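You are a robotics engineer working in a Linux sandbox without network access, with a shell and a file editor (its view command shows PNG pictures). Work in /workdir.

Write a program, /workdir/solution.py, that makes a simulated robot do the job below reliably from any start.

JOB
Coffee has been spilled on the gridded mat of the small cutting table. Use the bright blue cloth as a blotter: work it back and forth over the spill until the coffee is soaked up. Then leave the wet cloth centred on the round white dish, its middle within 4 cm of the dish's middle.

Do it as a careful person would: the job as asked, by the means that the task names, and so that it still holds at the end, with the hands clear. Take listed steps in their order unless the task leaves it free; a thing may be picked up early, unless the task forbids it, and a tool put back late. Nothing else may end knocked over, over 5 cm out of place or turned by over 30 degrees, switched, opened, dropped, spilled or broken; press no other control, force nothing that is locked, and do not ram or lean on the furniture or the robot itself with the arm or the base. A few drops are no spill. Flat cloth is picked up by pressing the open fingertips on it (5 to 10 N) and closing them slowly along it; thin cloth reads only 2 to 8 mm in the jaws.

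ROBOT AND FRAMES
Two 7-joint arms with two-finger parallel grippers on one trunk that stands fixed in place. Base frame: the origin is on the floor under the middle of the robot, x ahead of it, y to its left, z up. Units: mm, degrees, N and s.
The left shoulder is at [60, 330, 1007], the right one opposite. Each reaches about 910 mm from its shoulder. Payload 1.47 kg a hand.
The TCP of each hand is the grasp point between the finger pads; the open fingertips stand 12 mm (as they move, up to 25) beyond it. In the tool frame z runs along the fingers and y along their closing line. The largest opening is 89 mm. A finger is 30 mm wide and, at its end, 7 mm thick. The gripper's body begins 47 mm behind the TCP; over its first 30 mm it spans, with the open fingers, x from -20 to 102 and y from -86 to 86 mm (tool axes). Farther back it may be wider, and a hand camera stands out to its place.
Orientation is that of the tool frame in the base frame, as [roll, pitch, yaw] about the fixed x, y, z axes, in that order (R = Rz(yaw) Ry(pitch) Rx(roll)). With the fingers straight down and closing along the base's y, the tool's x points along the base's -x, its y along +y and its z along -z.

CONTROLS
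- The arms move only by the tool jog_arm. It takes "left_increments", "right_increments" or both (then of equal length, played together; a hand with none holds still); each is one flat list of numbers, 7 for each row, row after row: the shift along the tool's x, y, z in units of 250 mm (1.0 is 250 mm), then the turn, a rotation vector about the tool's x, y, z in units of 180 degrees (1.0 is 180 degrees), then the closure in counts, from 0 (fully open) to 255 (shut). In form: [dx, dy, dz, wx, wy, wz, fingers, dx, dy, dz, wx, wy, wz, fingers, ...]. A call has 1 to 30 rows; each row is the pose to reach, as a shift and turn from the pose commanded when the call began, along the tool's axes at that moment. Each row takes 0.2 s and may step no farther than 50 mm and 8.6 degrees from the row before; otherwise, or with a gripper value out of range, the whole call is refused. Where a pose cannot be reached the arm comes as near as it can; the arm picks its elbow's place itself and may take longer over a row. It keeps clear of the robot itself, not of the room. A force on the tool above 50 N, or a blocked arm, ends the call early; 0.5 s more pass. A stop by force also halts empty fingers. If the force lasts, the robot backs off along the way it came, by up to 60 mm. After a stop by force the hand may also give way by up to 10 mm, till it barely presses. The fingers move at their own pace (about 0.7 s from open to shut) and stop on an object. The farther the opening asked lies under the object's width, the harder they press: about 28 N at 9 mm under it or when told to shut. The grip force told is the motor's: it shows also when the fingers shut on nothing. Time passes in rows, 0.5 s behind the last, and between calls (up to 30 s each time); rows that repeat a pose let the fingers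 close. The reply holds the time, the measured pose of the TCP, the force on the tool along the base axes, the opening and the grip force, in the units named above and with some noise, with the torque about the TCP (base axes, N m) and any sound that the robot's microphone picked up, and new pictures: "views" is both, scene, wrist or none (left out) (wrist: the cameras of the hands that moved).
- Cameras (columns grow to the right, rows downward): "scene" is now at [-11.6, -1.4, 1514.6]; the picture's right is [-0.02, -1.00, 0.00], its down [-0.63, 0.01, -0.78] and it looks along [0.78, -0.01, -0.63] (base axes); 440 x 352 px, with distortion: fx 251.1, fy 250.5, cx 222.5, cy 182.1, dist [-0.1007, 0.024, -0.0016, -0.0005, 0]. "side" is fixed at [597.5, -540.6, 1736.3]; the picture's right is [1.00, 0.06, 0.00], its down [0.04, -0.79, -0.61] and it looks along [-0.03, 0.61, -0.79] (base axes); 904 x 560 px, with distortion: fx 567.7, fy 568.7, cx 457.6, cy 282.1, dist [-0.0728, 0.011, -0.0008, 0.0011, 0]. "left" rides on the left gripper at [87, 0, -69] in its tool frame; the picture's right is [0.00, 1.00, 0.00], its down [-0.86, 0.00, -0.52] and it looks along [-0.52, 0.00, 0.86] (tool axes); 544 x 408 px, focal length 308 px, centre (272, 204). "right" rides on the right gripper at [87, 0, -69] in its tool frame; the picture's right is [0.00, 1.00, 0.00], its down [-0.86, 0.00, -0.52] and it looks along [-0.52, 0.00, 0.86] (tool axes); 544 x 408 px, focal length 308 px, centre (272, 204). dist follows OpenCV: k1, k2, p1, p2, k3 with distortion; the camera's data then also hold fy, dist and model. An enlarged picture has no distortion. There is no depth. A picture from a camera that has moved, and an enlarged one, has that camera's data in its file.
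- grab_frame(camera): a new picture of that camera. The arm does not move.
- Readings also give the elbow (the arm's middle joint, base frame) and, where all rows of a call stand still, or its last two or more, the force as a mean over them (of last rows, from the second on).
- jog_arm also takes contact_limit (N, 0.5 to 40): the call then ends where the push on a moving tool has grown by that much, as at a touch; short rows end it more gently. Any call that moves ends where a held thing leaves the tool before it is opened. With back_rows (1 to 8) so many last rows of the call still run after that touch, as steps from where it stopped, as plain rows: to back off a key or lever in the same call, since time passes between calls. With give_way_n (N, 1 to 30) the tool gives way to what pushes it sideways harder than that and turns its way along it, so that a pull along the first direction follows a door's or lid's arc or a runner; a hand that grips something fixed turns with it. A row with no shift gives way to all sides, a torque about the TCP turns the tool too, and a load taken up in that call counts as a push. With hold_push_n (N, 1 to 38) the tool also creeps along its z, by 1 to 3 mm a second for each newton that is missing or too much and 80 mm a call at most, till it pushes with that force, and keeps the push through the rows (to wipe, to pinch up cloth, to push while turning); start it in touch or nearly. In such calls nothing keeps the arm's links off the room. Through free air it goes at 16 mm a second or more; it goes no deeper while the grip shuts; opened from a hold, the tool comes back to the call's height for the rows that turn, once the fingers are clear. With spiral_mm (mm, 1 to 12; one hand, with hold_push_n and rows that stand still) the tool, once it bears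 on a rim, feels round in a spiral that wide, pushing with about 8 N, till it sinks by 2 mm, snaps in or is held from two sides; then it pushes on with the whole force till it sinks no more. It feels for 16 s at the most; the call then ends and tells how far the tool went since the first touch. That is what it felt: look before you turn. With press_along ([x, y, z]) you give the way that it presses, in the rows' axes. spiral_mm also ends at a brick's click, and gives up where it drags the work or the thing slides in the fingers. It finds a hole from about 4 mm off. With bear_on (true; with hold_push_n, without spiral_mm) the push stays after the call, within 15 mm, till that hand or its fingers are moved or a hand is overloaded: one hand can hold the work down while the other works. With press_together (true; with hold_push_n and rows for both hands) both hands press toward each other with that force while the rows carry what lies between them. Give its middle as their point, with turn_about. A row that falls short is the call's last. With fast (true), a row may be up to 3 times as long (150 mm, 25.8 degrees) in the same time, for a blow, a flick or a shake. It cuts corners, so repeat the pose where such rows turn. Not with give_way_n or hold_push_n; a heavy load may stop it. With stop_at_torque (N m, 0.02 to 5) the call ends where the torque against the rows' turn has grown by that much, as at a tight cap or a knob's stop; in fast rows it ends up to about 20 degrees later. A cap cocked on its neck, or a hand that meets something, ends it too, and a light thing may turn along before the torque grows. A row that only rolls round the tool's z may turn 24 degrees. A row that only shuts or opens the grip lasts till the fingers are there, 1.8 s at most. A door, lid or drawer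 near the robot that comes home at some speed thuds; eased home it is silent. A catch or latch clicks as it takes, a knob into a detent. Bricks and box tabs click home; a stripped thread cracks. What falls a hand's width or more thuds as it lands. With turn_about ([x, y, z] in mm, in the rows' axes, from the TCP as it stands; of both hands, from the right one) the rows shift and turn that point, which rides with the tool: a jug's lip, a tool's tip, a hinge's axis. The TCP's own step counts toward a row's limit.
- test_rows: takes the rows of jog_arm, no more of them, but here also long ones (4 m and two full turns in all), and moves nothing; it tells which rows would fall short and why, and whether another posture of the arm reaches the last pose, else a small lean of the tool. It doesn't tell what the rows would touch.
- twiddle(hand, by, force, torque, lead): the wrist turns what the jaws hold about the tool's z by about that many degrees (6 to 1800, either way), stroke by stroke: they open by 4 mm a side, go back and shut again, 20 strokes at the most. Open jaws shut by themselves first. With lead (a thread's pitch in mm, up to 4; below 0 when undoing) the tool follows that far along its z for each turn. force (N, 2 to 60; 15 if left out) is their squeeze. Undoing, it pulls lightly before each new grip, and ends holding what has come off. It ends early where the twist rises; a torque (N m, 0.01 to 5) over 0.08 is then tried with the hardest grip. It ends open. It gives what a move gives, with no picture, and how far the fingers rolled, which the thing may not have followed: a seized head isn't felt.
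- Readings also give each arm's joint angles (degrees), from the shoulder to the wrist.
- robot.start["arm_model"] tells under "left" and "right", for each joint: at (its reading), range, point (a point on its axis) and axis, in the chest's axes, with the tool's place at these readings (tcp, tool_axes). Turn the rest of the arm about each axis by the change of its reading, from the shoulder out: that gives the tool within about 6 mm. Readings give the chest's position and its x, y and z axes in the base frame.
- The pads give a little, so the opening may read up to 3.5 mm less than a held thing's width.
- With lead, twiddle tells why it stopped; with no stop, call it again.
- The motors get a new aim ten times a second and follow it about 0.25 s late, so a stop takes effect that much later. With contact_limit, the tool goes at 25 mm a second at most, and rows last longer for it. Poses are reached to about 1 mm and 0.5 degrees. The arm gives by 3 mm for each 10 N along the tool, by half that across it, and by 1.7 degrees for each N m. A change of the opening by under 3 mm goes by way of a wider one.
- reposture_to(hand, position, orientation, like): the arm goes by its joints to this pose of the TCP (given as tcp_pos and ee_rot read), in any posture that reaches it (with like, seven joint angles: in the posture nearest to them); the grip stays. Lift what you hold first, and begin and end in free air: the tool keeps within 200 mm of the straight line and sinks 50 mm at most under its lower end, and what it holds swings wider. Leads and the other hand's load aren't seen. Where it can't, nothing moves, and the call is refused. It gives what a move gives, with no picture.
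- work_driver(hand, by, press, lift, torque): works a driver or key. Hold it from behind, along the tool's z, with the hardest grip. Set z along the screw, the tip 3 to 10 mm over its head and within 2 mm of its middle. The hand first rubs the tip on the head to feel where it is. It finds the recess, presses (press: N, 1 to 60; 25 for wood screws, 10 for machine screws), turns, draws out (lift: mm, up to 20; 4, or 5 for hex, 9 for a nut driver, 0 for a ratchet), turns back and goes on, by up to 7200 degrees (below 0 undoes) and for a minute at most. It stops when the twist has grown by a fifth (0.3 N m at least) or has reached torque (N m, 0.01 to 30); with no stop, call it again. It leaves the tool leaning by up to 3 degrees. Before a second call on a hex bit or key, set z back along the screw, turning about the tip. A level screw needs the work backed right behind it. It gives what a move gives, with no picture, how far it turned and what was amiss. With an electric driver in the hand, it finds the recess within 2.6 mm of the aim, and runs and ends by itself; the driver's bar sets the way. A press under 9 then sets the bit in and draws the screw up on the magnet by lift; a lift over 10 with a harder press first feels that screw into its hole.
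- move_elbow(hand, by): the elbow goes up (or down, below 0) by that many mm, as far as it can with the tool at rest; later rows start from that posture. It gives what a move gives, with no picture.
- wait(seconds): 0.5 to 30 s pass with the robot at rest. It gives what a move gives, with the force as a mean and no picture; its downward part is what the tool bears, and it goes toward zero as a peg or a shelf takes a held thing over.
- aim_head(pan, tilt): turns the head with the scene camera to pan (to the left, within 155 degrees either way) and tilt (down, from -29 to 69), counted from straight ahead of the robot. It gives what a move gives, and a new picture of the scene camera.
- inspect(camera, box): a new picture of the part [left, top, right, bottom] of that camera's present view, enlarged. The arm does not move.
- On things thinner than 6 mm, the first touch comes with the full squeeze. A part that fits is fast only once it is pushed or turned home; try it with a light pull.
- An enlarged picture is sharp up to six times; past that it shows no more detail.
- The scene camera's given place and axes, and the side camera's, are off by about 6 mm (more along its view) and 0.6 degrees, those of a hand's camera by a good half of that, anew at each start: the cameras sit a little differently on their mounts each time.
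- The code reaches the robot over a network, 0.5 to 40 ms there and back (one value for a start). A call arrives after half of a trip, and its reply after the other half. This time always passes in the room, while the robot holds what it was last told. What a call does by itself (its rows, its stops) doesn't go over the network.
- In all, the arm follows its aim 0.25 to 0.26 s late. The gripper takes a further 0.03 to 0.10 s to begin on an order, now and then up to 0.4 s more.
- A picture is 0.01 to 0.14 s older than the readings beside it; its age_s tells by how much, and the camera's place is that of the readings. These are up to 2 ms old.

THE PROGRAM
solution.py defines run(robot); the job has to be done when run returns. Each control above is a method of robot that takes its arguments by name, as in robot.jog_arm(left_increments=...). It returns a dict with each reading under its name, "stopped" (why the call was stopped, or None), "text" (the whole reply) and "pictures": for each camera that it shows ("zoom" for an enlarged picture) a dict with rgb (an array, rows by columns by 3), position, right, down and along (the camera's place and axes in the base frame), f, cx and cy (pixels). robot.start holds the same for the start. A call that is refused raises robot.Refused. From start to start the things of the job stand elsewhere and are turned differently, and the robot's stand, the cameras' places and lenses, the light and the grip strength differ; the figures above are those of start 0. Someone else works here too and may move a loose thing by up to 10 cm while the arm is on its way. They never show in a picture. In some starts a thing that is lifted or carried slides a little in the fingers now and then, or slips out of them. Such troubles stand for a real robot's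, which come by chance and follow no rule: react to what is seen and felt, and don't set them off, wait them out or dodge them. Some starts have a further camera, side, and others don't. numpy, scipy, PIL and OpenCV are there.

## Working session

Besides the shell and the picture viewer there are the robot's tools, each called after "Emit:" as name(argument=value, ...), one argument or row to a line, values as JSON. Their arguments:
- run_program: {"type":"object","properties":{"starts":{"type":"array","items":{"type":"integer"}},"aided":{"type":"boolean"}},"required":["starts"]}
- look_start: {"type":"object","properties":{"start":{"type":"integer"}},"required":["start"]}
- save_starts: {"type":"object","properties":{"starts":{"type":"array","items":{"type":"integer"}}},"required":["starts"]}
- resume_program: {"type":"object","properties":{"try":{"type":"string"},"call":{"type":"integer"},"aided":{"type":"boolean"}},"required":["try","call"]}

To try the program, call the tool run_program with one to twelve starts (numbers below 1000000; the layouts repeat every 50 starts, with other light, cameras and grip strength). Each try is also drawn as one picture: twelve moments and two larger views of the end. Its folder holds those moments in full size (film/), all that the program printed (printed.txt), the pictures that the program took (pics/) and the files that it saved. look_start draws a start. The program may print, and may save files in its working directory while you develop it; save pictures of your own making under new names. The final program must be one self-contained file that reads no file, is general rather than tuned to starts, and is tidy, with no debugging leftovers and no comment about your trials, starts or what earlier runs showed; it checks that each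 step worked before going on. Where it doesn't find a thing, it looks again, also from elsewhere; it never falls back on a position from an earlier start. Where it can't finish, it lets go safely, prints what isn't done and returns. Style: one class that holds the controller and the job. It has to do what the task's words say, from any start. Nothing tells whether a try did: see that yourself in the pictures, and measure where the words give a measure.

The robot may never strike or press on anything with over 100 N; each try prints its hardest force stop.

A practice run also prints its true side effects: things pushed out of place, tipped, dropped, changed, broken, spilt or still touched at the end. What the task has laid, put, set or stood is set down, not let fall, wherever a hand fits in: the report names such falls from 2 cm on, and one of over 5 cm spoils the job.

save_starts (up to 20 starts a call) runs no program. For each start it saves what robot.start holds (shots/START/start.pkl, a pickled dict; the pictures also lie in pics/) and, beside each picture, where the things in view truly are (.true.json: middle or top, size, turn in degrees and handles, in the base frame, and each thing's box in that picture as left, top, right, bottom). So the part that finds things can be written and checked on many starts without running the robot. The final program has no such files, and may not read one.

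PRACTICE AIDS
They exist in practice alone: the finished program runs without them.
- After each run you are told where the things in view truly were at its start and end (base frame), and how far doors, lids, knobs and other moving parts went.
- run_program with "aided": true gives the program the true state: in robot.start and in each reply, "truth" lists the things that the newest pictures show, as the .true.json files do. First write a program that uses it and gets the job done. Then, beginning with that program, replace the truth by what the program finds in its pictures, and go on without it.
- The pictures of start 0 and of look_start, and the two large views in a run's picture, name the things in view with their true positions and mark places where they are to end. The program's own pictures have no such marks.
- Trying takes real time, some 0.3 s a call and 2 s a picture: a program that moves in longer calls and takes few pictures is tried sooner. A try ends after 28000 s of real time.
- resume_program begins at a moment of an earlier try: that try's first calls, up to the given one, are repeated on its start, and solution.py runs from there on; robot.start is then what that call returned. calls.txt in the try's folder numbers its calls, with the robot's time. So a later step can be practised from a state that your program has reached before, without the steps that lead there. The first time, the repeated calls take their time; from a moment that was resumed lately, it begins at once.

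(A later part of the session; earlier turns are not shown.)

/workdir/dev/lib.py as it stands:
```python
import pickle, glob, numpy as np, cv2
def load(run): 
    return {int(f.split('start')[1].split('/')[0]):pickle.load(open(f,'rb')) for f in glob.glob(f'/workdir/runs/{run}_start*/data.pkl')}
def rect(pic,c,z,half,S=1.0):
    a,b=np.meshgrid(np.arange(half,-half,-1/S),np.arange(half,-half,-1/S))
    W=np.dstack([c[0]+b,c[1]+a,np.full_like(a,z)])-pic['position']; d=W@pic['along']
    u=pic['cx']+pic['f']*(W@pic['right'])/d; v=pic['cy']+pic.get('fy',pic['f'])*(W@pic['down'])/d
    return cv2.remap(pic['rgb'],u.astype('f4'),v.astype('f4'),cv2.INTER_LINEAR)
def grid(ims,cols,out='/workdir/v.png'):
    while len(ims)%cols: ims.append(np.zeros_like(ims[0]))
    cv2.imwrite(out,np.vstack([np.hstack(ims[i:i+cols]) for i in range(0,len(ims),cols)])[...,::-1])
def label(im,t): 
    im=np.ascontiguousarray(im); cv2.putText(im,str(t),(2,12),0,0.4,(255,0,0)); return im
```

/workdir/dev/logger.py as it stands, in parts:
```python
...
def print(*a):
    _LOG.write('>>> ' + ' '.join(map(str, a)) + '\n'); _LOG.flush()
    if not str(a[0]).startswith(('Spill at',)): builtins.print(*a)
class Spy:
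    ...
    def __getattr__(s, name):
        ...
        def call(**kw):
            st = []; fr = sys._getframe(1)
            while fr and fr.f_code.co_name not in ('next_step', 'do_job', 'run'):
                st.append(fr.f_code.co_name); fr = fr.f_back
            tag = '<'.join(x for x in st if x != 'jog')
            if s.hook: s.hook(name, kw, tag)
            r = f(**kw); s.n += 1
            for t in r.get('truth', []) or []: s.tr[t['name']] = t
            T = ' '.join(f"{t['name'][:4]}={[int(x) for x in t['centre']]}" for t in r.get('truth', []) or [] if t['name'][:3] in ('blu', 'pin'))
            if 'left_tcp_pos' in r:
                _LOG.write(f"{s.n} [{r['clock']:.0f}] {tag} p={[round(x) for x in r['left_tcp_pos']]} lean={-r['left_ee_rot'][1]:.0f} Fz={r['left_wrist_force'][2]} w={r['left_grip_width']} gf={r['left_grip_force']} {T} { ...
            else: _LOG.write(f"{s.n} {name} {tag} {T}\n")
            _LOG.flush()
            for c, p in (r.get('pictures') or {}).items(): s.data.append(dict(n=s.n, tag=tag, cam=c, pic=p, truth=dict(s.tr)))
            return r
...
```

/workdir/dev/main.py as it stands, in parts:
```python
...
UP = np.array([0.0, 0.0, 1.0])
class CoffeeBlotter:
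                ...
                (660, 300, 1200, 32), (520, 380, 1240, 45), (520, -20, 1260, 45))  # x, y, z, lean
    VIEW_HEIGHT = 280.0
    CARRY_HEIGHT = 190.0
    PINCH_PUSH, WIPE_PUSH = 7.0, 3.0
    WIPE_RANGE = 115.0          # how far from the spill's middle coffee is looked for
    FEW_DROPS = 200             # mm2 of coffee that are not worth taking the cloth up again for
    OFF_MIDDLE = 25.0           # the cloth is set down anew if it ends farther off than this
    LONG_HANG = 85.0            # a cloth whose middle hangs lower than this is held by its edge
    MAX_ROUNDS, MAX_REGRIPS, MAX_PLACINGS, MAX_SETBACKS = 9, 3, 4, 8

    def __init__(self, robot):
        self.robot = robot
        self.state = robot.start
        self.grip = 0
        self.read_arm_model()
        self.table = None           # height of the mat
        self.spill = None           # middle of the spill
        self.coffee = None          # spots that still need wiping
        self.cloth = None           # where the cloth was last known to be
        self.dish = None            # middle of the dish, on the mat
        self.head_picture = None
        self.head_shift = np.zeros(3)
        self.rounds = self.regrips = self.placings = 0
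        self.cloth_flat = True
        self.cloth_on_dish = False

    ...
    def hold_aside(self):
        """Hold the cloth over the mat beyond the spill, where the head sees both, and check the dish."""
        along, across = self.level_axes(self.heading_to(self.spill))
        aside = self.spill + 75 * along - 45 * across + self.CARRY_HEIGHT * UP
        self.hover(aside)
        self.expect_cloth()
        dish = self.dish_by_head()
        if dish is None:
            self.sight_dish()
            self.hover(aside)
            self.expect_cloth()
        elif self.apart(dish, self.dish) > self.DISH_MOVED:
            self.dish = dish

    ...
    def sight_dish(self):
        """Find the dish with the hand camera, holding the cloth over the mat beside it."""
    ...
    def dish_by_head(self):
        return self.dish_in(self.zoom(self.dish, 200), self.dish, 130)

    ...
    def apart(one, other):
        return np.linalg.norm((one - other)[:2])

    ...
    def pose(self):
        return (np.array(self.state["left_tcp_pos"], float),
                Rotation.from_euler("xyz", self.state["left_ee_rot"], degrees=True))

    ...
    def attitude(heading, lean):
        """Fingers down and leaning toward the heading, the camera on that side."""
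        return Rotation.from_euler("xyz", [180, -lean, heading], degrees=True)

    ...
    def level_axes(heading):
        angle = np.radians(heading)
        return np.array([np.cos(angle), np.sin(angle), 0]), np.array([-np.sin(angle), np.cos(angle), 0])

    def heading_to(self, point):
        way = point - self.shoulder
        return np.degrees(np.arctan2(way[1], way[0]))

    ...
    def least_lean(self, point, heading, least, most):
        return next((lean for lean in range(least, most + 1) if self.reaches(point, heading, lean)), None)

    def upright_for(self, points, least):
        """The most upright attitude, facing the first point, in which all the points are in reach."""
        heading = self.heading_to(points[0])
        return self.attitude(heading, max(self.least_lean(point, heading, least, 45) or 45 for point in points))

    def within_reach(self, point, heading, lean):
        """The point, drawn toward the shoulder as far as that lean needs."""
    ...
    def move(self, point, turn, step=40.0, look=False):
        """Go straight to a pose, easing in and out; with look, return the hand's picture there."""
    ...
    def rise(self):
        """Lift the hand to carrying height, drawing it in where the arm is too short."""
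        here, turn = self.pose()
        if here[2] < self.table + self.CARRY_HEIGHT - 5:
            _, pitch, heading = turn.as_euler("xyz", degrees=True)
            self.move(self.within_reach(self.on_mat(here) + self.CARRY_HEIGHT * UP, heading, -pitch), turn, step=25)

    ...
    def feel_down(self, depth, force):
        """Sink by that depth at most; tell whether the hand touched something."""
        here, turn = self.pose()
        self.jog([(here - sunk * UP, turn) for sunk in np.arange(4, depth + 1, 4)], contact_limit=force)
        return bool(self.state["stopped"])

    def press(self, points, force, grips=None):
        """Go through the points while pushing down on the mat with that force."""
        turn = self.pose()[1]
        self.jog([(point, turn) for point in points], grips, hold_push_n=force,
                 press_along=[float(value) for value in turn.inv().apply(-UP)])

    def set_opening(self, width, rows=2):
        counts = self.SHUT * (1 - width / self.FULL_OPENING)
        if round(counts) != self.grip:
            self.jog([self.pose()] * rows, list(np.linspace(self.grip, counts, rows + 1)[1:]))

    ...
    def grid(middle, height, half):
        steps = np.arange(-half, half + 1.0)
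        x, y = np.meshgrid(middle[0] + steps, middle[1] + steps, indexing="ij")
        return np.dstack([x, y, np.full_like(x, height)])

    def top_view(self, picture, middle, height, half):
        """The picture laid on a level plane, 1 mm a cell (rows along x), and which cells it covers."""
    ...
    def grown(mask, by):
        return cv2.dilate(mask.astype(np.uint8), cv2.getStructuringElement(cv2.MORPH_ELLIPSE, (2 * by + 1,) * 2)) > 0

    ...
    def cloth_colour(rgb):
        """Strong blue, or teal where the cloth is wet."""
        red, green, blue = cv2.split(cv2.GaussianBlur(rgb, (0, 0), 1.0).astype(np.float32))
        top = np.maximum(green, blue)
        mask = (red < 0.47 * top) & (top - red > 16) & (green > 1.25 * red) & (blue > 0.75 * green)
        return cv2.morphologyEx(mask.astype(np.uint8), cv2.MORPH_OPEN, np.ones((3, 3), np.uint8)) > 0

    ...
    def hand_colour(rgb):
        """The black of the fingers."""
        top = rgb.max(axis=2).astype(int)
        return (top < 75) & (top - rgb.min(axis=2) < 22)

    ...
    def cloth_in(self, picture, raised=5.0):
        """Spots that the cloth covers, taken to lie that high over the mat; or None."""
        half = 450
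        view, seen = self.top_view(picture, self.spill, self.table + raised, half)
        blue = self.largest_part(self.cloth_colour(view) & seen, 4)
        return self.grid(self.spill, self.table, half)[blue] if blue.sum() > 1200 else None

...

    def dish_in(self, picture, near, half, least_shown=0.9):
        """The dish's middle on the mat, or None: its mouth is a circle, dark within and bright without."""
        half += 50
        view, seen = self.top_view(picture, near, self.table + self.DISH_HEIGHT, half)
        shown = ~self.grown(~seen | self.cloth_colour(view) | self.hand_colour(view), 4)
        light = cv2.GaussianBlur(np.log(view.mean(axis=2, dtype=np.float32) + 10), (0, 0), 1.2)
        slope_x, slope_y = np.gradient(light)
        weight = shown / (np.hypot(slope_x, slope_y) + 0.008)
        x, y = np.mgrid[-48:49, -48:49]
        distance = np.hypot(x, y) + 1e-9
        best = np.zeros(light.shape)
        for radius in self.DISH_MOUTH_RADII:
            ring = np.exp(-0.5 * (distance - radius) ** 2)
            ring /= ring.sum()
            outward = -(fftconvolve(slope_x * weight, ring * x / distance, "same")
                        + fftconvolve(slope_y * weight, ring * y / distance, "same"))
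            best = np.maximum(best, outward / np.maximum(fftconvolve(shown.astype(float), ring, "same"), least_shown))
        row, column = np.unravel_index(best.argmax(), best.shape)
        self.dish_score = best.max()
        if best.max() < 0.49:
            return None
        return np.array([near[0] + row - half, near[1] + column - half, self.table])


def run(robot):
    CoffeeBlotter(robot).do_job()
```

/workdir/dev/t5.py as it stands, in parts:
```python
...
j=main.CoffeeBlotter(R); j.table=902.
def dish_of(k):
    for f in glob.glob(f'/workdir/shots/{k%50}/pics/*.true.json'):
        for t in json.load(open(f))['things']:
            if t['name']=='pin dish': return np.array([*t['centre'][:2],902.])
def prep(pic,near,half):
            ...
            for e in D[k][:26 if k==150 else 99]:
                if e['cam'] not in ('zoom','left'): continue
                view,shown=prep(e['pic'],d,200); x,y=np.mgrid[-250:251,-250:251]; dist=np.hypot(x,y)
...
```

```bash
cd /workdir && sed -i "s/if e\['cam'\] not in ('zoom','left'): continue/e.setdefault('cam','zoom' if e['tag'][0]=='z' else 'left' if e['pic']['rgb'].shape[:2]==(408,544) else 'x')\n                if e['cam'] not in ('zoom','left'): continue/" dev/t5.py && time python3 dev/t5.py && cat > dev/t5b.py <<'E'
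import pickle,numpy as np
o=pickle.load(open('/workdir/dev/t5.pkl','rb'))
for cam in ('left','zoom'):
    S=[x for x in o if x[3]==cam]
    P=[x for x in S if x[5]['cur'][0]>0.55]
    print(cam,len(S),len(P))
    for n in S[0][5]:
        print(' ',n,'true',np.percentile([x[5][n][0] for x in P],[0,2,10,50,90]).round(2),'false',np.percentile([x[5][n][1] for x in S],[50,90,98,100]).round(2))
E
python3 dev/t5b.py
```

```text
left 344 142
  cur true [0.55 0.57 0.65 0.76 0.81] false [0.29 0.36 0.38 0.39]
  hp4 true [0.5  0.59 0.66 0.74 0.79] false [0.27 0.32 0.37 0.38]
  hp7 true [0.55 0.61 0.7  0.79 0.83] false [0.33 0.39 0.44 0.46]
  hp4e true [0.54 0.64 0.71 0.8  0.84] false [0.32 0.37 0.42 0.44]
zoom 412 166
  cur true [0.57 0.57 0.58 0.65 0.7 ] false [0.33 0.41 0.47 0.55]
  hp4 true [0.39 0.44 0.53 0.65 0.68] false [0.26 0.32 0.35 0.38]
  hp7 true [0.45 0.52 0.61 0.7  0.73] false [0.3  0.37 0.4  0.46]
  hp4e true [0.43 0.49 0.58 0.71 0.74] false [0.32 0.41 0.44 0.46]
real	5m34.194s
user	5m23.725s
sys	0m8.245s
```

```bash
cd /workdir && python3 - <<'E'
import pickle,numpy as np
o=pickle.load(open('/workdir/dev/t5.pkl','rb'))
import collections
T=collections.defaultdict(list)
for x in o: T[(x[3],x[4])].append(x[5]['hp4'][0])
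for k,v in sorted(T.items()): print(k,len(v),' '.join(f'{a*100:.0f}' for a in sorted(v)[:26]))
E
```

```text
('left', 'above') 36 17 19 21 21 21 23 23 24 25 52 53 54 55 59 60 60 61 61 63 65 66 66 68 68 68 68
('left', 'beside') 12 71 71 74 75 75 75 75 76 76 77 77 79
('left', 'check0') 12 5 10 11 14 24 28 30 34 36 40 45 52
('left', 'check1') 12 5 12 12 12 23 25 30 34 36 40 45 48
('left', 'check2') 12 6 12 13 14 24 31 34 34 35 41 46 47
('left', 'final') 12 20 23 24 27 27 27 28 29 31 33 39 41
('left', 'hand_picture<pick_up_cloth') 25 -0 -0 -0 -0 -0 -0 -0 -0 -0 0 0 0 0 0 0 0 0 0 0 0 0 0 0 0 0
('left', 'hover') 12 0 0 0 0 0 0 0 0 0 0 16 24
('left', 'lifted') 12 0 0 0 0 0 0 3 8 9 13 14 37
('left', 'lookout') 12 59 63 70 71 73 74 74 75 76 77 77 84
('left', 'low') 12 12 17 18 19 19 22 23 24 25 25 27 32
('left', 'move<hover<sight_dish<hold_aside') 2 77 78
('left', 'move<hover<sight_dish<set_on_dish') 23 69 70 70 70 70 71 72 72 72 73 73 73 75 75 76 76 77 77 77 77 78 79 79
('left', 'move<look_down<check_end') 23 18 20 23 24 24 27 29 29 30 31 32 33 34 35 36 37 37 40 41 44 45 47 48
('left', 'move<look_down<search_cloth<pick_up_cloth') 25 22 24 26 27 34 39 43 47 49 50 52 53 63 67 69 72 73 76 76 76 78 78 79 79 80
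('left', 'move<look_down<search_dish<survey') 5 67 67 70 71 78
('left', 'move<pick_up_cloth') 25 0 0 0 0 0 0 0 0 0 0 0 0 0 0 0 0 0 0 0 0 0 0 0 0 29
('left', 'move<survey') 48 15 16 39 42 48 50 54 55 58 61 66 66 66 67 68 69 69 71 72 73 74 74 74 75 75 76
('left', 'overdish') 12 13 14 16 22 22 23 24 27 28 29 33 41
('left', 'survey') 12 50 66 71 72 73 74 75 75 75 77 78 78
('zoom', 'zbeside') 12 60 60 61 64 64 65 65 66 66 67 68 70
('zoom', 'zcheck0') 12 1 11 15 25 27 31 32 45 50 58 62 66
('zoom', 'zcheck1') 12 1 12 15 23 27 32 33 46 51 58 62 67
('zoom', 'zcheck2') 12 1 14 15 16 27 32 32 45 50 58 62 67
('zoom', 'zfinal') 12 9 11 11 12 13 14 16 19 20 22 22 28
('zoom', 'zoom0') 12 59 62 62 65 66 66 66 67 68 68 68 69
('zoom', 'zoom<aim_head_at_spill<survey') 24 0 0 0 1 2 2 4 6 7 8 9 15 17 19 23 23 28 28 30 33 35 36 37 39
('zoom', 'zoom<cloth_hang') 80 0 0 0 0 0 0 0 0 0 0 0 0 0 0 0 0 0 0 0 0 0 0 0 0 0 0
('zoom', 'zoom<coffee_left') 51 0 0 0 0 0 0 0 0 0 0 1 1 2 2 2 3 4 5 6 6 8 9 9 9 9 9
('zoom', 'zoom<coffee_left<check_end') 3 0 5 7
('zoom', 'zoom<dish_by_head<expect_dish<set_on_dish') 6 5 20 26 37 50 64
('zoom', 'zoom<dish_by_head<expect_dish<wipe') 21 9 47 47 48 48 60 60 60 60 61 61 63 63 64 65 65 65 65 65 65 68
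('zoom', 'zoom<dish_by_head<hold_aside') 14 34 42 50 50 50 51 64 64 64 65 66 66 66 67
('zoom', 'zoom<dish_by_head<set_on_dish') 3 62 66 66
('zoom', 'zoom<expect_dish<set_on_dish') 40 7 10 11 13 13 13 15 17 17 18 19 20 20 21 23 23 24 24 27 28 32 39 42 44 52 53
('zoom', 'zoom<hold_aside') 66 19 19 19 43 44 46 47 49 50 52 53 56 62 62 63 63 63 63 63 64 64 64 64 64 64 65
('zoom', 'zoom<set_on_dish') 20 24 61 61 62 63 64 65 65 65 66 66 66 66 67 67 67 67 67 68 70
('zoom', 'zover') 12 1 30 32 34 39 40 45 45 49 52 52 52
```

```bash
cd /workdir && python3 - <<'E'
s=open('dev/main.py').read()
old=s[s.index('    def dish_in('):s.index('\n\ndef run(')]
new='''    def dish_in(self, picture, near, half, least_shown=0.9):
        """The dish's middle on the mat, or None: its mouth is a sharp circle, dark within and bright without."""
        margin = 50
        view, seen = self.top_view(picture, near, self.table + self.DISH_HEIGHT, half + margin)
        shown = ~self.grown(~seen | self.cloth_colour(view) | self.hand_colour(view), 4)
        light = np.log(view.mean(axis=2, dtype=np.float32) + 10)
        slope_x, slope_y = np.gradient(cv2.GaussianBlur(light, (0, 0), 1.2) - cv2.GaussianBlur(light, (0, 0), 4.0))
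        weight = shown / (np.hypot(slope_x, slope_y) + 0.008)
        x, y = np.mgrid[-margin:margin + 1, -margin:margin + 1]
        distance = np.hypot(x, y) + 1e-9
        best = 0.0
        for radius in self.DISH_MOUTH_RADII:
            ring = np.exp(-0.5 * (distance - radius) ** 2)
            ring /= ring.sum()
            outward = -(fftconvolve(slope_x * weight, ring * x / distance, "valid")
                        + fftconvolve(slope_y * weight, ring * y / distance, "valid"))
            best = np.maximum(best, outward / np.maximum(fftconvolve(shown.astype(float), ring, "valid"), least_shown))
        self.dish_score = best.max()
        if best.max() < 0.48:
            return None
        return self.grid(near, self.table, half).reshape(-1, 3)[best.argmax()]
'''
open('dev/main.py','w').write(s.replace(old,new))
E
cat > dev/t6.py <<'E'
import sys; sys.path.insert(0,'/workdir/dev')
from t5 import *
ims=[]
for run in sys.argv[1:]:
    D=load(run)
    for k in sorted(D):
        d=dish_of(k); j.spill=d+[0,-150,0]
        for e in D[k]:
            if e['tag'] not in ('move<look_down<check_end','final'): continue
            q=j.dish_in(e['pic'],d,160); s1=j.dish_score
            p=j.dish_in(e['pic'],d,40,0.45); s2=j.dish_score
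            j.dish_in(e['pic'],d+[0,-130,0],40,0.45); s3=j.dish_score
            c=j.cloth_in(e['pic'],35).mean(0)
            t=e['truth'].get('blue batik piece')
            print(k,f'{s1:.2f}',None if q is None else (q-d)[:2],f'{s2:.2f}',None if p is None else (p-d)[:2],f'{s3:.2f}','cloth',(c-d)[:2].round(),'true',None if t is None else (np.array(t['centre'])-d)[:2])
            v=rect(e['pic'],d,937,100); cv2.circle(v,(100,100),43,(255,0,0),1); cv2.circle(v,(int(100-(c-d)[1]),int(100-(c-d)[0])),3,(255,255,0),-1)
            ims.append(label(v,k))
grid(ims,9)
E
python3 dev/t6.py 008 009 010 011
```

```text
1 0.28 None 0.56 [0. 0.] 0.22 cloth [-8.  6.] true [-6.  6.]
2 0.27 None 0.54 [1. 0.] 0.21 cloth [10.  6.] true [9. 5.]
3 0.29 None 0.57 [-2.  0.] 0.17 cloth [-9.  2.] true [-7.  0.]
4 0.27 None 0.55 [ 1. -1.] 0.19 cloth [ 4. 14.] true [ 5. 14.]
5 0.33 None 0.65 [ 4. -4.] 0.18 cloth [-5.  1.] true [-4.  3.]
6 0.31 None 0.61 [0. 0.] 0.21 cloth [-2.  1.] true [-4. -1.]
7 0.41 None 0.78 [-2.  0.] 0.22 cloth [ 4. -4.] true [ 3. -2.]
9 0.39 None 0.77 [-2.  0.] 0.19 cloth [16.  2.] true [10.  0.]
12 0.23 None 0.39 None 0.20 cloth [-4. -2.] true [-3.  3.]
13 0.29 None 0.48 None 0.19 cloth [-10.   4.] true [-10.   2.]
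14 0.27 None 0.53 [-2. -2.] 0.21 cloth [-8. -7.] true [-1. -4.]
17 0.32 None 0.45 None 0.21 cloth [-1.  3.] true [ 3. -1.]
50 0.27 None 0.54 [1. 0.] 0.20 cloth [15.  0.] true [6. 2.]
52 0.36 None 0.68 [3. 1.] 0.17 cloth [18.  4.] true [13.  2.]
58 0.47 None 0.77 [2. 1.] 0.18 cloth [-4.  5.] true [-7.  1.]
60 0.27 None 0.47 None 0.21 cloth [-14.   4.] true [-11.   3.]
61 0.28 None 0.48 [5. 1.] 0.19 cloth [  1. -12.] true [ -4. -11.]
65 0.37 None 0.73 [-2.  3.] 0.18 cloth [-8.  5.] true [-9. -1.]
66 0.33 None 0.67 [-4.  3.] 0.20 cloth [-4.  2.] true [-6.  0.]
68 0.34 None 0.68 [-7.  3.] 0.20 cloth [-6.  8.] true [-6.  4.]
101 0.40 None 0.77 [ 1. -1.] 0.17 cloth [-13.  -1.] true None
103 0.48 None 0.78 [-6.  0.] 0.17 cloth [-11.  -5.] true None
104 0.34 None 0.64 [ 4. -2.] 0.19 cloth [ 2. -1.] true None
105 0.41 None 0.78 [-2.  1.] 0.22 cloth [-3.  5.] true None
106 0.37 None 0.73 [-4. -2.] 0.18 cloth [-7. -8.] true None
107 0.44 None 0.78 [2. 0.] 0.21 cloth [-4. -1.] true None
109 0.27 None 0.46 None 0.20 cloth [11. 10.] true None
112 0.29 None 0.58 [-3.  2.] 0.19 cloth [-7.  9.] true None
113 0.29 None 0.57 [-2.  2.] 0.19 cloth [-12.   3.] true None
114 0.25 None 0.40 None 0.21 cloth [-3. -2.] true None
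117 0.30 None 0.58 [0. 7.] 0.18 cloth [ 7. 11.] true None
119 0.45 None 0.82 [ 1. -3.] 0.19 cloth [-3.  3.] true None
152 0.25 None 0.31 None 0.21 cloth [ 5. -9.] true [ 1. -6.]
156 0.35 None 0.70 [2. 3.] 0.21 cloth [2. 0.] true [-1. -2.]
164 0.31 None 0.62 [3. 2.] 0.19 cloth [-10.   6.] true [-9.  9.]
```

View /workdir/v.png

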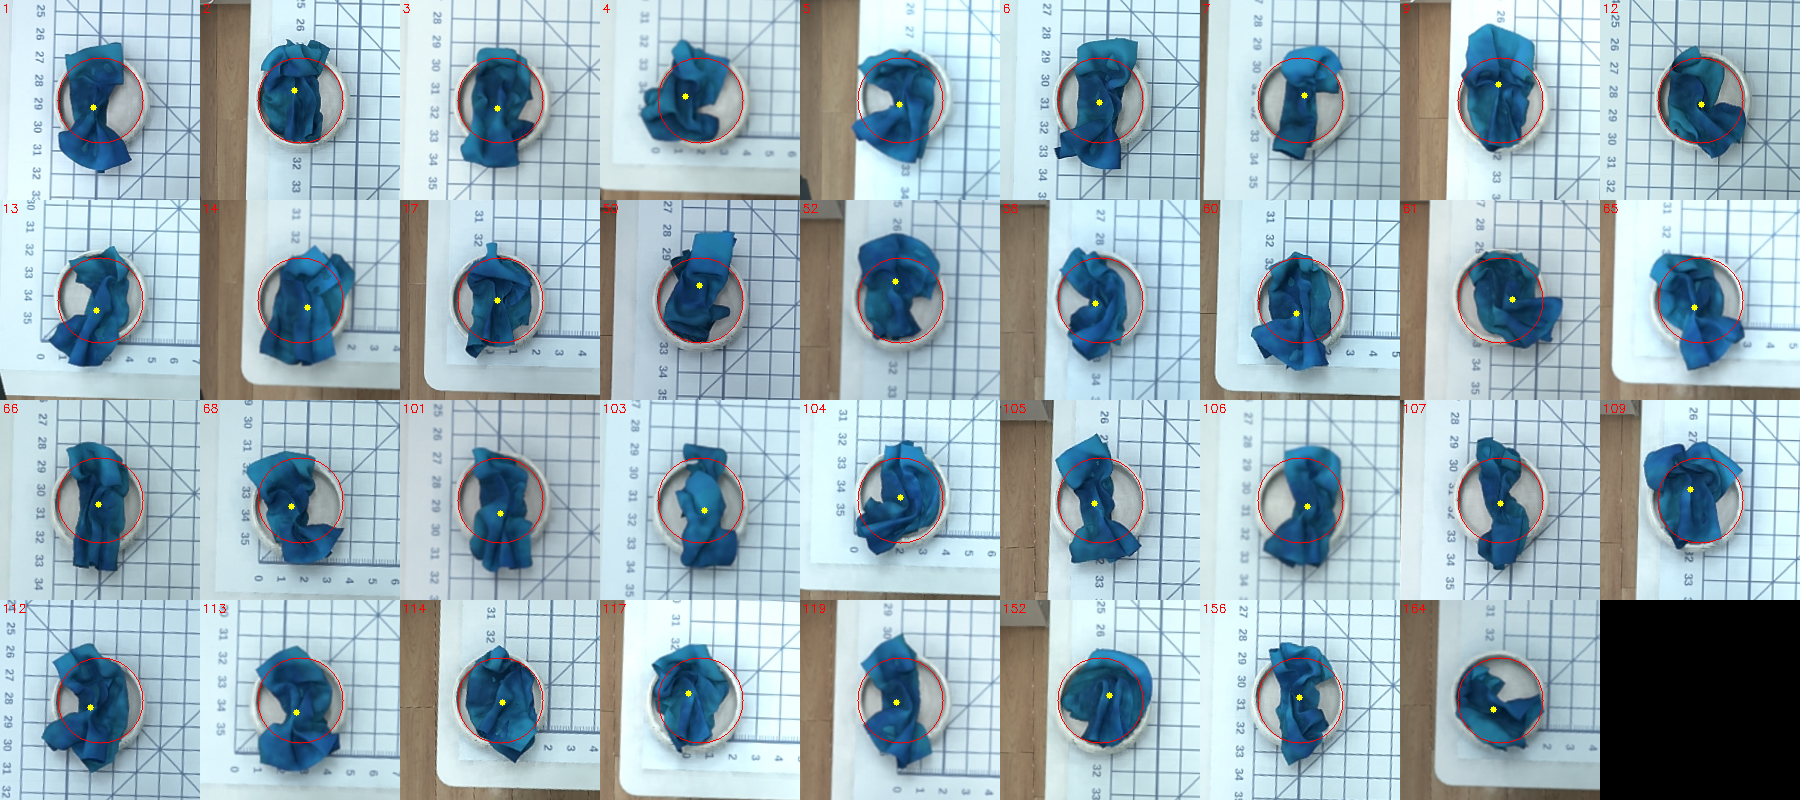

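```bash
cd /workdir && python3 - <<'E'
s=open('dev/main.py').read()
s=s.replace('''        dish = self.dish_by_head()
        if dish is not None and self.apart(dish, self.dish if seen_at is None else seen_at) > self.DISH_MOVED:
            self.dish = dish
            raise RuntimeError("the dish has been moved")
''','''        dish = self.dish_by_head() if self.alarms < self.MAX_ALARMS else None
        if dish is not None and self.apart(dish, self.dish if seen_at is None else seen_at) > self.DISH_MOVED:
            self.alarms += 1
            self.dish = dish
            raise RuntimeError("the dish has been moved")
''')
s=s.replace("MAX_ROUNDS, MAX_REGRIPS, MAX_PLACINGS, MAX_SETBACKS = 9, 3, 4, 8","MAX_ROUNDS, MAX_REGRIPS, MAX_PLACINGS, MAX_ALARMS, MAX_SETBACKS = 9, 3, 4, 4, 12")
s=s.replace("self.rounds = self.regrips = self.placings = 0","self.rounds = self.regrips = self.placings = self.alarms = 0")
open('dev/main.py','w').write(s)
s=open('dev/logger.py').read()
s=s.replace('''            if s.hook: s.hook(name, kw, tag)
            r = f(**kw); s.n += 1''','''            r = s.hook(name, kw, tag, f) if s.hook else f(**kw)
            s.n += 1''')
open('dev/logger.py','w').write(s)
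import json,glob
for k in range(20):
    T={}
    for f in glob.glob(f'shots/{k}/pics/*.true.json'):
        for t in json.load(open(f))['things']: T[t['name']]=t['centre']
    c=T['blue batik piece']; d=T['pin dish']; print(k,c,d,'dish-spill',d[0]-c[0]+226,d[1]-c[1]+58)
E
cat > dev/faults.py <<'E'


class Job(CoffeeBlotter):
    def __init__(s, spy):
        super().__init__(spy); s.spy = spy; s.count = {}; spy.hook = s.hook; s.done = set()
        d = [t['centre'] for t in spy.start['truth'] if t['name'] == 'pin dish'][0]
        s.layout = min(DISHES, key=lambda k: np.hypot(DISHES[k][0] - d[0], DISHES[k][1] - d[1]))
        s.sc = SCEN.get(s.layout, {}); print('scenario', s.layout, s.sc)
    def once(s, key):
        if key in s.sc and key not in s.done:
            s.done.add(key); return True
    def hook(s, name, kw, tag, f):
        n = s.count[tag] = s.count.get(tag, 0) + 1
        for t, k, frac in s.sc.get('drop', []):
            if tag == t and n == k:
                rows = np.array(kw['left_increments']).reshape(-1, 7); rows[int(frac * len(rows)):, 6] = 190
                f(**{**kw, 'left_increments': rows.ravel().tolist()}); print('(dropped)')
                return s.spy.r.jog_arm(left_increments=[0, 0, 0, 0, 0, 0, 255] * 3, **({'views': kw['views']} if 'views' in kw else {}))
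        for t, k, d in s.sc.get('dishmem', []):
            if tag == t and n == k: s.dish = s.dish + [*d, 0]; print('(dish memory shifted)')
        return f(**kw)
    def plan_pinch(s, picture, cloth):
        if s.once('corner'):
            p = cloth.mean(axis=0) + [*s.sc['corner'], 0]; h = s.heading_to(p)
            if s.sc.get('noregrip'): s.regrips = 99
            return p, h, s.least_lean(p + 20 * UP, h, 10, 54), 89.0
        return super().plan_pinch(picture, cloth)
    def search_cloth(s):
        picture, cloth = super().search_cloth()
        if s.once('clothmem'):
            d = np.array([*s.sc['clothmem'], 0.0]); s.cloth = s.cloth + d
            return {**picture, 'position': picture['position'] + d}, cloth + d
        return picture, cloth
    def set_on_dish(s):
        if s.once('off'):
            s.sight_dish(); true = s.dish; s.dish = true + [*s.sc['off'], 0]; a = s.alarms; s.alarms = 99
            s.sight_dish = lambda: None
            try: super().set_on_dish()
            finally:
                del s.sight_dish; s.alarms = a
                if not s.sc.get('keep'): s.dish = true
        else: super().set_on_dish()
    def shift_dish(s, d):
        h = s.heading_to(s.dish); along, across = s.level_axes(h); d = np.array([*d, 0.0])
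        rim = s.dish + 47 * across * (-1); turn = s.upright_for([rim + 190 * UP, rim + d + 190 * UP], 10)
        s.move(rim + 190 * UP, turn); s.set_opening(40); s.move(rim + 40 * UP, turn, step=20); s.set_opening(0, 8)
        s.move(rim + 42 * UP + d, turn, step=10); s.set_opening(40, 4); s.rise(); s.set_opening(89); print('(dish moved)')
    def work(s):
        if 'movedish' in s.sc: s.shift_dish(s.sc['movedish'])
        if 'movecloth' in s.sc:
            s.set_opening(89); picture, cloth = s.search_cloth(); p = cloth.mean(axis=0); h = s.heading_to(p); d = np.array([*s.sc['movecloth'], 0.0])
            turn = s.attitude(h, max(s.least_lean(q + 20 * UP, h, 10, 60) for q in (p, p + d)))
            s.move(s.within_reach(p + 100 * UP, h, -turn.as_euler('xyz', degrees=True)[1]), turn); s.move(p + 40 * UP, turn); s.feel_down(60, 3)
            here = s.pose()[0]; s.press([here + d * t for t in np.r_[[0] * 4, np.linspace(0, 1, 24)]], 5); s.rise(); print('(cloth moved)')
        super().work()
E
cat > dev/mk.py <<'E'
import sys,json,glob
D={}
for k in range(20):
    for f in glob.glob(f'/workdir/shots/{k}/pics/*.true.json'):
        for t in json.load(open(f))['things']:
            if t['name']=='pin dish': D[k]=t['centre'][:2]
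s=open('/workdir/dev/main.py').read()+open('/workdir/dev/logger.py').read()
if len(sys.argv)>1: s+=f"\nDISHES={D}\nSCEN={eval(sys.stdin.read())}\n"+open('/workdir/dev/faults.py').read()
compile(s,'s','exec'); open('/workdir/solution.py','w').write(s)
E
python3 dev/mk.py f <<'E'
{0:{},
 1:{'drop':[('move<hover<hold_aside',1,0)]},
 2:{'drop':[('move<rise<pick_up_cloth',1,0.4)]},
 3:{'drop':[('press<wipe',1,0.5)]},
 4:{'drop':[('move<set_on_dish',1,0)]},
 5:{'drop':[('move<set_on_dish',2,0)]},
 6:{'drop':[('move<set_on_dish',1,0.5)]},
 7:{'corner':(-45,-55)},
 8:{'corner':(-45,55),'noregrip':1},
 9:{'clothmem':(-30,70)},
 10:{'off':(0,-45)},
 11:{'dishmem':[('move<hover<hold_aside',1,(60,-70))]},
}
E
```

```text
0 [875.0, 210.0, 903.0] [674.0, 324.0, 919.0] dish-spill 25.0 172.0
1 [875.0, 210.0, 903.0] [731.0, 289.0, 919.0] dish-spill 82.0 137.0
2 [925.0, 160.0, 903.0] [772.0, 306.0, 919.0] dish-spill 73.0 204.0
3 [875.0, 210.0, 903.0] [662.0, 288.0, 919.0] dish-spill 13.0 136.0
4 [875.0, 160.0, 903.0] [585.0, 247.0, 919.0] dish-spill -64.0 145.0
5 [825.0, 210.0, 903.0] [658.0, 363.0, 919.0] dish-spill 59.0 211.0
6 [825.0, 160.0, 903.0] [630.0, 249.0, 919.0] dish-spill 31.0 147.0
7 [875.0, 260.0, 903.0] [663.0, 359.0, 919.0] dish-spill 14.0 157.0
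8 [875.0, 210.0, 903.0] [686.0, 360.0, 919.0] dish-spill 37.0 208.0
9 [925.0, 160.0, 903.0] [758.0, 306.0, 919.0] dish-spill 59.0 204.0
10 [875.0, 210.0, 903.0] [576.0, 328.0, 919.0] dish-spill -73.0 176.0
11 [875.0, 210.0, 903.0] [672.0, 338.0, 919.0] dish-spill 23.0 186.0
12 [875.0, 210.0, 903.0] [745.0, 261.0, 919.0] dish-spill 96.0 109.0
13 [875.0, 210.0, 903.0] [598.0, 280.0, 919.0] dish-spill -51.0 128.0
14 [925.0, 260.0, 903.0] [628.0, 403.0, 919.0] dish-spill -71.0 201.0
15 [875.0, 210.0, 903.0] [571.0, 329.0, 919.0] dish-spill -78.0 177.0
16 [825.0, 260.0, 903.0] [633.0, 349.0, 919.0] dish-spill 34.0 147.0
17 [925.0, 160.0, 903.0] [634.0, 291.0, 919.0] dish-spill -65.0 189.0
18 [875.0, 260.0, 903.0] [605.0, 356.0, 919.0] dish-spill -44.0 154.0
19 [875.0, 160.0, 903.0] [625.0, 293.0, 919.0] dish-spill -24.0 191.0
```

Emit:
run_program(
  starts=[150,201,202,203,204,205,206,207,208,209,210,211],
  aided=true,
)

```text
start 150: the program ran to its end; ended at 134 s after 65 calls; force stops 0; side effects: none; picture: runs/012_start150/film.png
truly, at the start (base frame, mm): blue batik piece middle [875.0, 210.0, 903.0]; pin dish middle [674.0, 324.0, 919.0], turned -131.0 degrees
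truly, at the end (base frame, mm): blue batik piece middle [667.0, 322.0, 931.0]; pin dish middle [674.0, 324.0, 919.0], turned -131.0 degrees
scenario 0 {}
After round 1: 29 mm2 of drops, 1775 mm2 of film.
After round 2: 0 mm2 of drops, 207 mm2 of film.
After round 3: 0 mm2 of drops, 0 mm2 of film.
The cloth's middle lies 2 mm from the dish's.
After round 3: 0 mm2 of drops, 0 mm2 of film.
Done: the coffee is soaked up and the cloth lies centred on the dish.

start 201: the program ran to its end; ended at 145 s after 64 calls; force stops 0; side effects: none; picture: runs/012_start201/film.png
truly, at the start (base frame, mm): blue batik piece middle [875.0, 210.0, 903.0]; pin dish middle [731.0, 289.0, 919.0], turned -126.0 degrees
truly, at the end (base frame, mm): blue batik piece middle [734.0, 295.0, 936.0]; pin dish middle [731.0, 289.0, 919.0], turned -126.0 degrees
scenario 1 {'drop': [('move<hover<hold_aside', 1, 0)]}
(dropped)
Trying again: the cloth has slipped out of the fingers
After round 1: 86 mm2 of drops, 1842 mm2 of film.
After round 2: 0 mm2 of drops, 0 mm2 of film.
The cloth's middle lies 10 mm from the dish's.
After round 2: 0 mm2 of drops, 0 mm2 of film.
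Done: the coffee is soaked up and the cloth lies centred on the dish.

start 202: the program ran to its end; ended at 171 s after 76 calls; force stops 0; side effects: none; picture: runs/012_start202/film.png
truly, at the start (base frame, mm): blue batik piece middle [925.0, 160.0, 903.0]; pin dish middle [772.0, 306.0, 919.0], turned 17.0 degrees
truly, at the end (base frame, mm): blue batik piece middle [784.0, 311.0, 933.0]; pin dish middle [772.0, 306.0, 919.0], turned 17.0 degrees
scenario 2 {'drop': [('move<rise<pick_up_cloth', 1, 0.4)]}
(dropped)
Trying again: the cloth has slipped out of the fingers
After round 1: 1076 mm2 of drops, 3534 mm2 of film.
After round 2: 16 mm2 of drops, 473 mm2 of film.
After round 3: 0 mm2 of drops, 0 mm2 of film.
The cloth's middle lies 13 mm from the dish's.
After round 3: 0 mm2 of drops, 0 mm2 of film.
Done: the coffee is soaked up and the cloth lies centred on the dish.

start 203: the program ran to its end; ended at 317 s after 144 calls; force stops 0; side effects: none; picture: runs/012_start203/film.png
truly, at the start (base frame, mm): blue batik piece middle [875.0, 210.0, 903.0]; pin dish middle [662.0, 288.0, 919.0], turned -155.0 degrees
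truly, at the end (base frame, mm): blue batik piece middle [650.0, 289.0, 933.0]; pin dish middle [662.0, 288.0, 919.0], turned -155.0 degrees
scenario 3 {'drop': [('press<wipe', 1, 0.5)]}
(dropped)
After round 1: 240 mm2 of drops, 4437 mm2 of film.
After round 2: 50 mm2 of drops, 4748 mm2 of film.
After round 3: 37 mm2 of drops, 4473 mm2 of film.
After round 4: 0 mm2 of drops, 5051 mm2 of film.
After round 5: 0 mm2 of drops, 4961 mm2 of film.
After round 6: 0 mm2 of drops, 5025 mm2 of film.
After round 7: 0 mm2 of drops, 4931 mm2 of film.
After round 8: 0 mm2 of drops, 4948 mm2 of film.
After round 9: 0 mm2 of drops, 4886 mm2 of film.
The cloth's middle lies 14 mm from the dish's.
Not done: the coffee is not all soaked up.

start 204: the program ran to its end; ended at 132 s after 65 calls; force stops 0; side effects: none; picture: runs/012_start204/film.png
truly, at the start (base frame, mm): blue batik piece middle [875.0, 160.0, 903.0]; pin dish middle [585.0, 247.0, 919.0], turned 166.0 degrees
truly, at the end (base frame, mm): blue batik piece middle [579.0, 242.0, 933.0]; pin dish middle [585.0, 247.0, 919.0], turned 166.0 degrees
scenario 4 {'drop': [('move<set_on_dish', 1, 0)]}
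After round 1: 267 mm2 of drops, 2592 mm2 of film.
After round 2: 0 mm2 of drops, 40 mm2 of film.
After round 3: 0 mm2 of drops, 0 mm2 of film.
The cloth's middle lies 10 mm from the dish's.
After round 3: 0 mm2 of drops, 0 mm2 of film.
Done: the coffee is soaked up and the cloth lies centred on the dish.

start 205: the program ran to its end; ended at 137 s after 65 calls; force stops 0; side effects: none; picture: runs/012_start205/film.png
truly, at the start (base frame, mm): blue batik piece middle [825.0, 210.0, 903.0]; pin dish middle [658.0, 363.0, 919.0], turned 141.0 degrees; small purple piece middle [695.0, -310.0, 913.0]
truly, at the end (base frame, mm): blue batik piece middle [651.0, 353.0, 933.0]; pin dish middle [658.0, 363.0, 919.0], turned 141.0 degrees; small purple piece middle [695.0, -310.0, 913.0]
scenario 5 {'drop': [('move<set_on_dish', 2, 0)]}
After round 1: 72 mm2 of drops, 1973 mm2 of film.
After round 2: 0 mm2 of drops, 54 mm2 of film.
After round 3: 0 mm2 of drops, 0 mm2 of film.
The cloth's middle lies 11 mm from the dish's.
After round 3: 0 mm2 of drops, 0 mm2 of film.
Done: the coffee is soaked up and the cloth lies centred on the dish.

start 206: the program ran to its end; ended at 106 s after 52 calls; force stops 0; side effects: none; picture: runs/012_start206/film.png
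truly, at the start (base frame, mm): blue batik piece middle [825.0, 160.0, 903.0]; pin dish middle [630.0, 249.0, 919.0], turned -129.0 degrees
truly, at the end (base frame, mm): blue batik piece middle [628.0, 254.0, 932.0]; pin dish middle [630.0, 249.0, 919.0], turned -129.0 degrees
scenario 6 {'drop': [('move<set_on_dish', 1, 0.5)]}
After round 1: 0 mm2 of drops, 1571 mm2 of film.
After round 2: 0 mm2 of drops, 0 mm2 of film.
The cloth's middle lies 5 mm from the dish's.
After round 2: 0 mm2 of drops, 0 mm2 of film.
Done: the coffee is soaked up and the cloth lies centred on the dish.

start 207: the program ran to its end; ended at 160 s after 77 calls; force stops 0; side effects: none; picture: runs/012_start207/film.png
truly, at the start (base frame, mm): blue batik piece middle [875.0, 260.0, 903.0]; pin dish middle [663.0, 359.0, 919.0], turned 147.0 degrees; small purple piece middle [745.0, -260.0, 913.0]; green quilting ruler middle [842.0, -50.0, 905.0], turned 178.0 degrees; large purple piece middle [744.0, -407.0, 927.0]
truly, at the end (base frame, mm): blue batik piece middle [680.0, 366.0, 934.0]; pin dish middle [664.0, 360.0, 919.0], turned 147.0 degrees; small purple piece middle [745.0, -260.0, 913.0]; green quilting ruler middle [842.0, -50.0, 905.0], turned 178.0 degrees; large purple piece middle [744.0, -407.0, 927.0]
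scenario 7 {'corner': (-45, -55)}
After round 1: 54 mm2 of drops, 2068 mm2 of film.
After round 2: 13 mm2 of drops, 331 mm2 of film.
After round 3: 0 mm2 of drops, 107 mm2 of film.
After round 4: 0 mm2 of drops, 0 mm2 of film.
The cloth's middle lies 16 mm from the dish's.
After round 4: 0 mm2 of drops, 0 mm2 of film.
Done: the coffee is soaked up and the cloth lies centred on the dish.

start 208: the program ran to its end; ended at 111 s after 53 calls; force stops 0; side effects: none; picture: runs/012_start208/film.png
truly, at the start (base frame, mm): blue batik piece middle [875.0, 210.0, 903.0]; pin dish middle [686.0, 360.0, 919.0], turned -34.0 degrees
truly, at the end (base frame, mm): blue batik piece middle [702.0, 374.0, 929.0]; pin dish middle [686.0, 360.0, 919.0], turned -34.0 degrees
scenario 8 {'corner': (-45, 55), 'noregrip': 1}
After round 1: 0 mm2 of drops, 2001 mm2 of film.
After round 2: 0 mm2 of drops, 0 mm2 of film.
The cloth's middle lies 22 mm from the dish's.
After round 2: 0 mm2 of drops, 0 mm2 of film.
Done: the coffee is soaked up and the cloth lies centred on the dish.

start 209: the program ran to its end; ended at 146 s after 69 calls; force stops 0; side effects: none; picture: runs/012_start209/film.png
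truly, at the start (base frame, mm): blue batik piece middle [925.0, 160.0, 903.0]; pin dish middle [758.0, 306.0, 919.0], turned 75.0 degrees
truly, at the end (base frame, mm): blue batik piece middle [772.0, 305.0, 930.0]; pin dish middle [758.0, 306.0, 919.0], turned 75.0 degrees
scenario 9 {'clothmem': (-30, 70)}
Trying again: the cloth has been moved
After round 1: 8 mm2 of drops, 1320 mm2 of film.
After round 2: 0 mm2 of drops, 61 mm2 of film.
After round 3: 0 mm2 of drops, 0 mm2 of film.
The cloth's middle lies 15 mm from the dish's.
After round 3: 0 mm2 of drops, 0 mm2 of film.
Done: the coffee is soaked up and the cloth lies centred on the dish.

start 210: the program ran to its end; ended at 208 s after 93 calls; force stops 0; side effects: none; picture: runs/012_start210/film.png
truly, at the start (base frame, mm): blue batik piece middle [875.0, 210.0, 903.0]; pin dish middle [576.0, 328.0, 919.0], turned -157.0 degrees
truly, at the end (base frame, mm): blue batik piece middle [563.0, 332.0, 937.0]; pin dish middle [576.0, 328.0, 919.0], turned -157.0 degrees
scenario 10 {'off': (0, -45)}
After round 1: 77 mm2 of drops, 1475 mm2 of film.
After round 2: 0 mm2 of drops, 0 mm2 of film.
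The cloth's middle lies 41 mm from the dish's.
After round 2: 0 mm2 of drops, 0 mm2 of film.
The cloth hangs by its edge: laying it down to take it by the middle.
After round 2: 0 mm2 of drops, 0 mm2 of film.
The cloth's middle lies 12 mm from the dish's.
Done: the coffee is soaked up and the cloth lies centred on the dish.

start 211: the program ran to its end; ended at 116 s after 53 calls; force stops 0; side effects: none; picture: runs/012_start211/film.png
truly, at the start (base frame, mm): blue batik piece middle [875.0, 210.0, 903.0]; pin dish middle [672.0, 338.0, 919.0], turned 74.0 degrees
truly, at the end (base frame, mm): blue batik piece middle [664.0, 330.0, 933.0]; pin dish middle [672.0, 338.0, 919.0], turned 74.0 degrees
scenario 11 {'dishmem': [('move<hover<hold_aside', 1, (60, -70))]}
(dish memory shifted)
After round 1: 136 mm2 of drops, 3470 mm2 of film.
After round 2: 0 mm2 of drops, 0 mm2 of film.
The cloth's middle lies 6 mm from the dish's.
After round 2: 0 mm2 of drops, 0 mm2 of film.
Done: the coffee is soaked up and the cloth lies centred on the dish.
```

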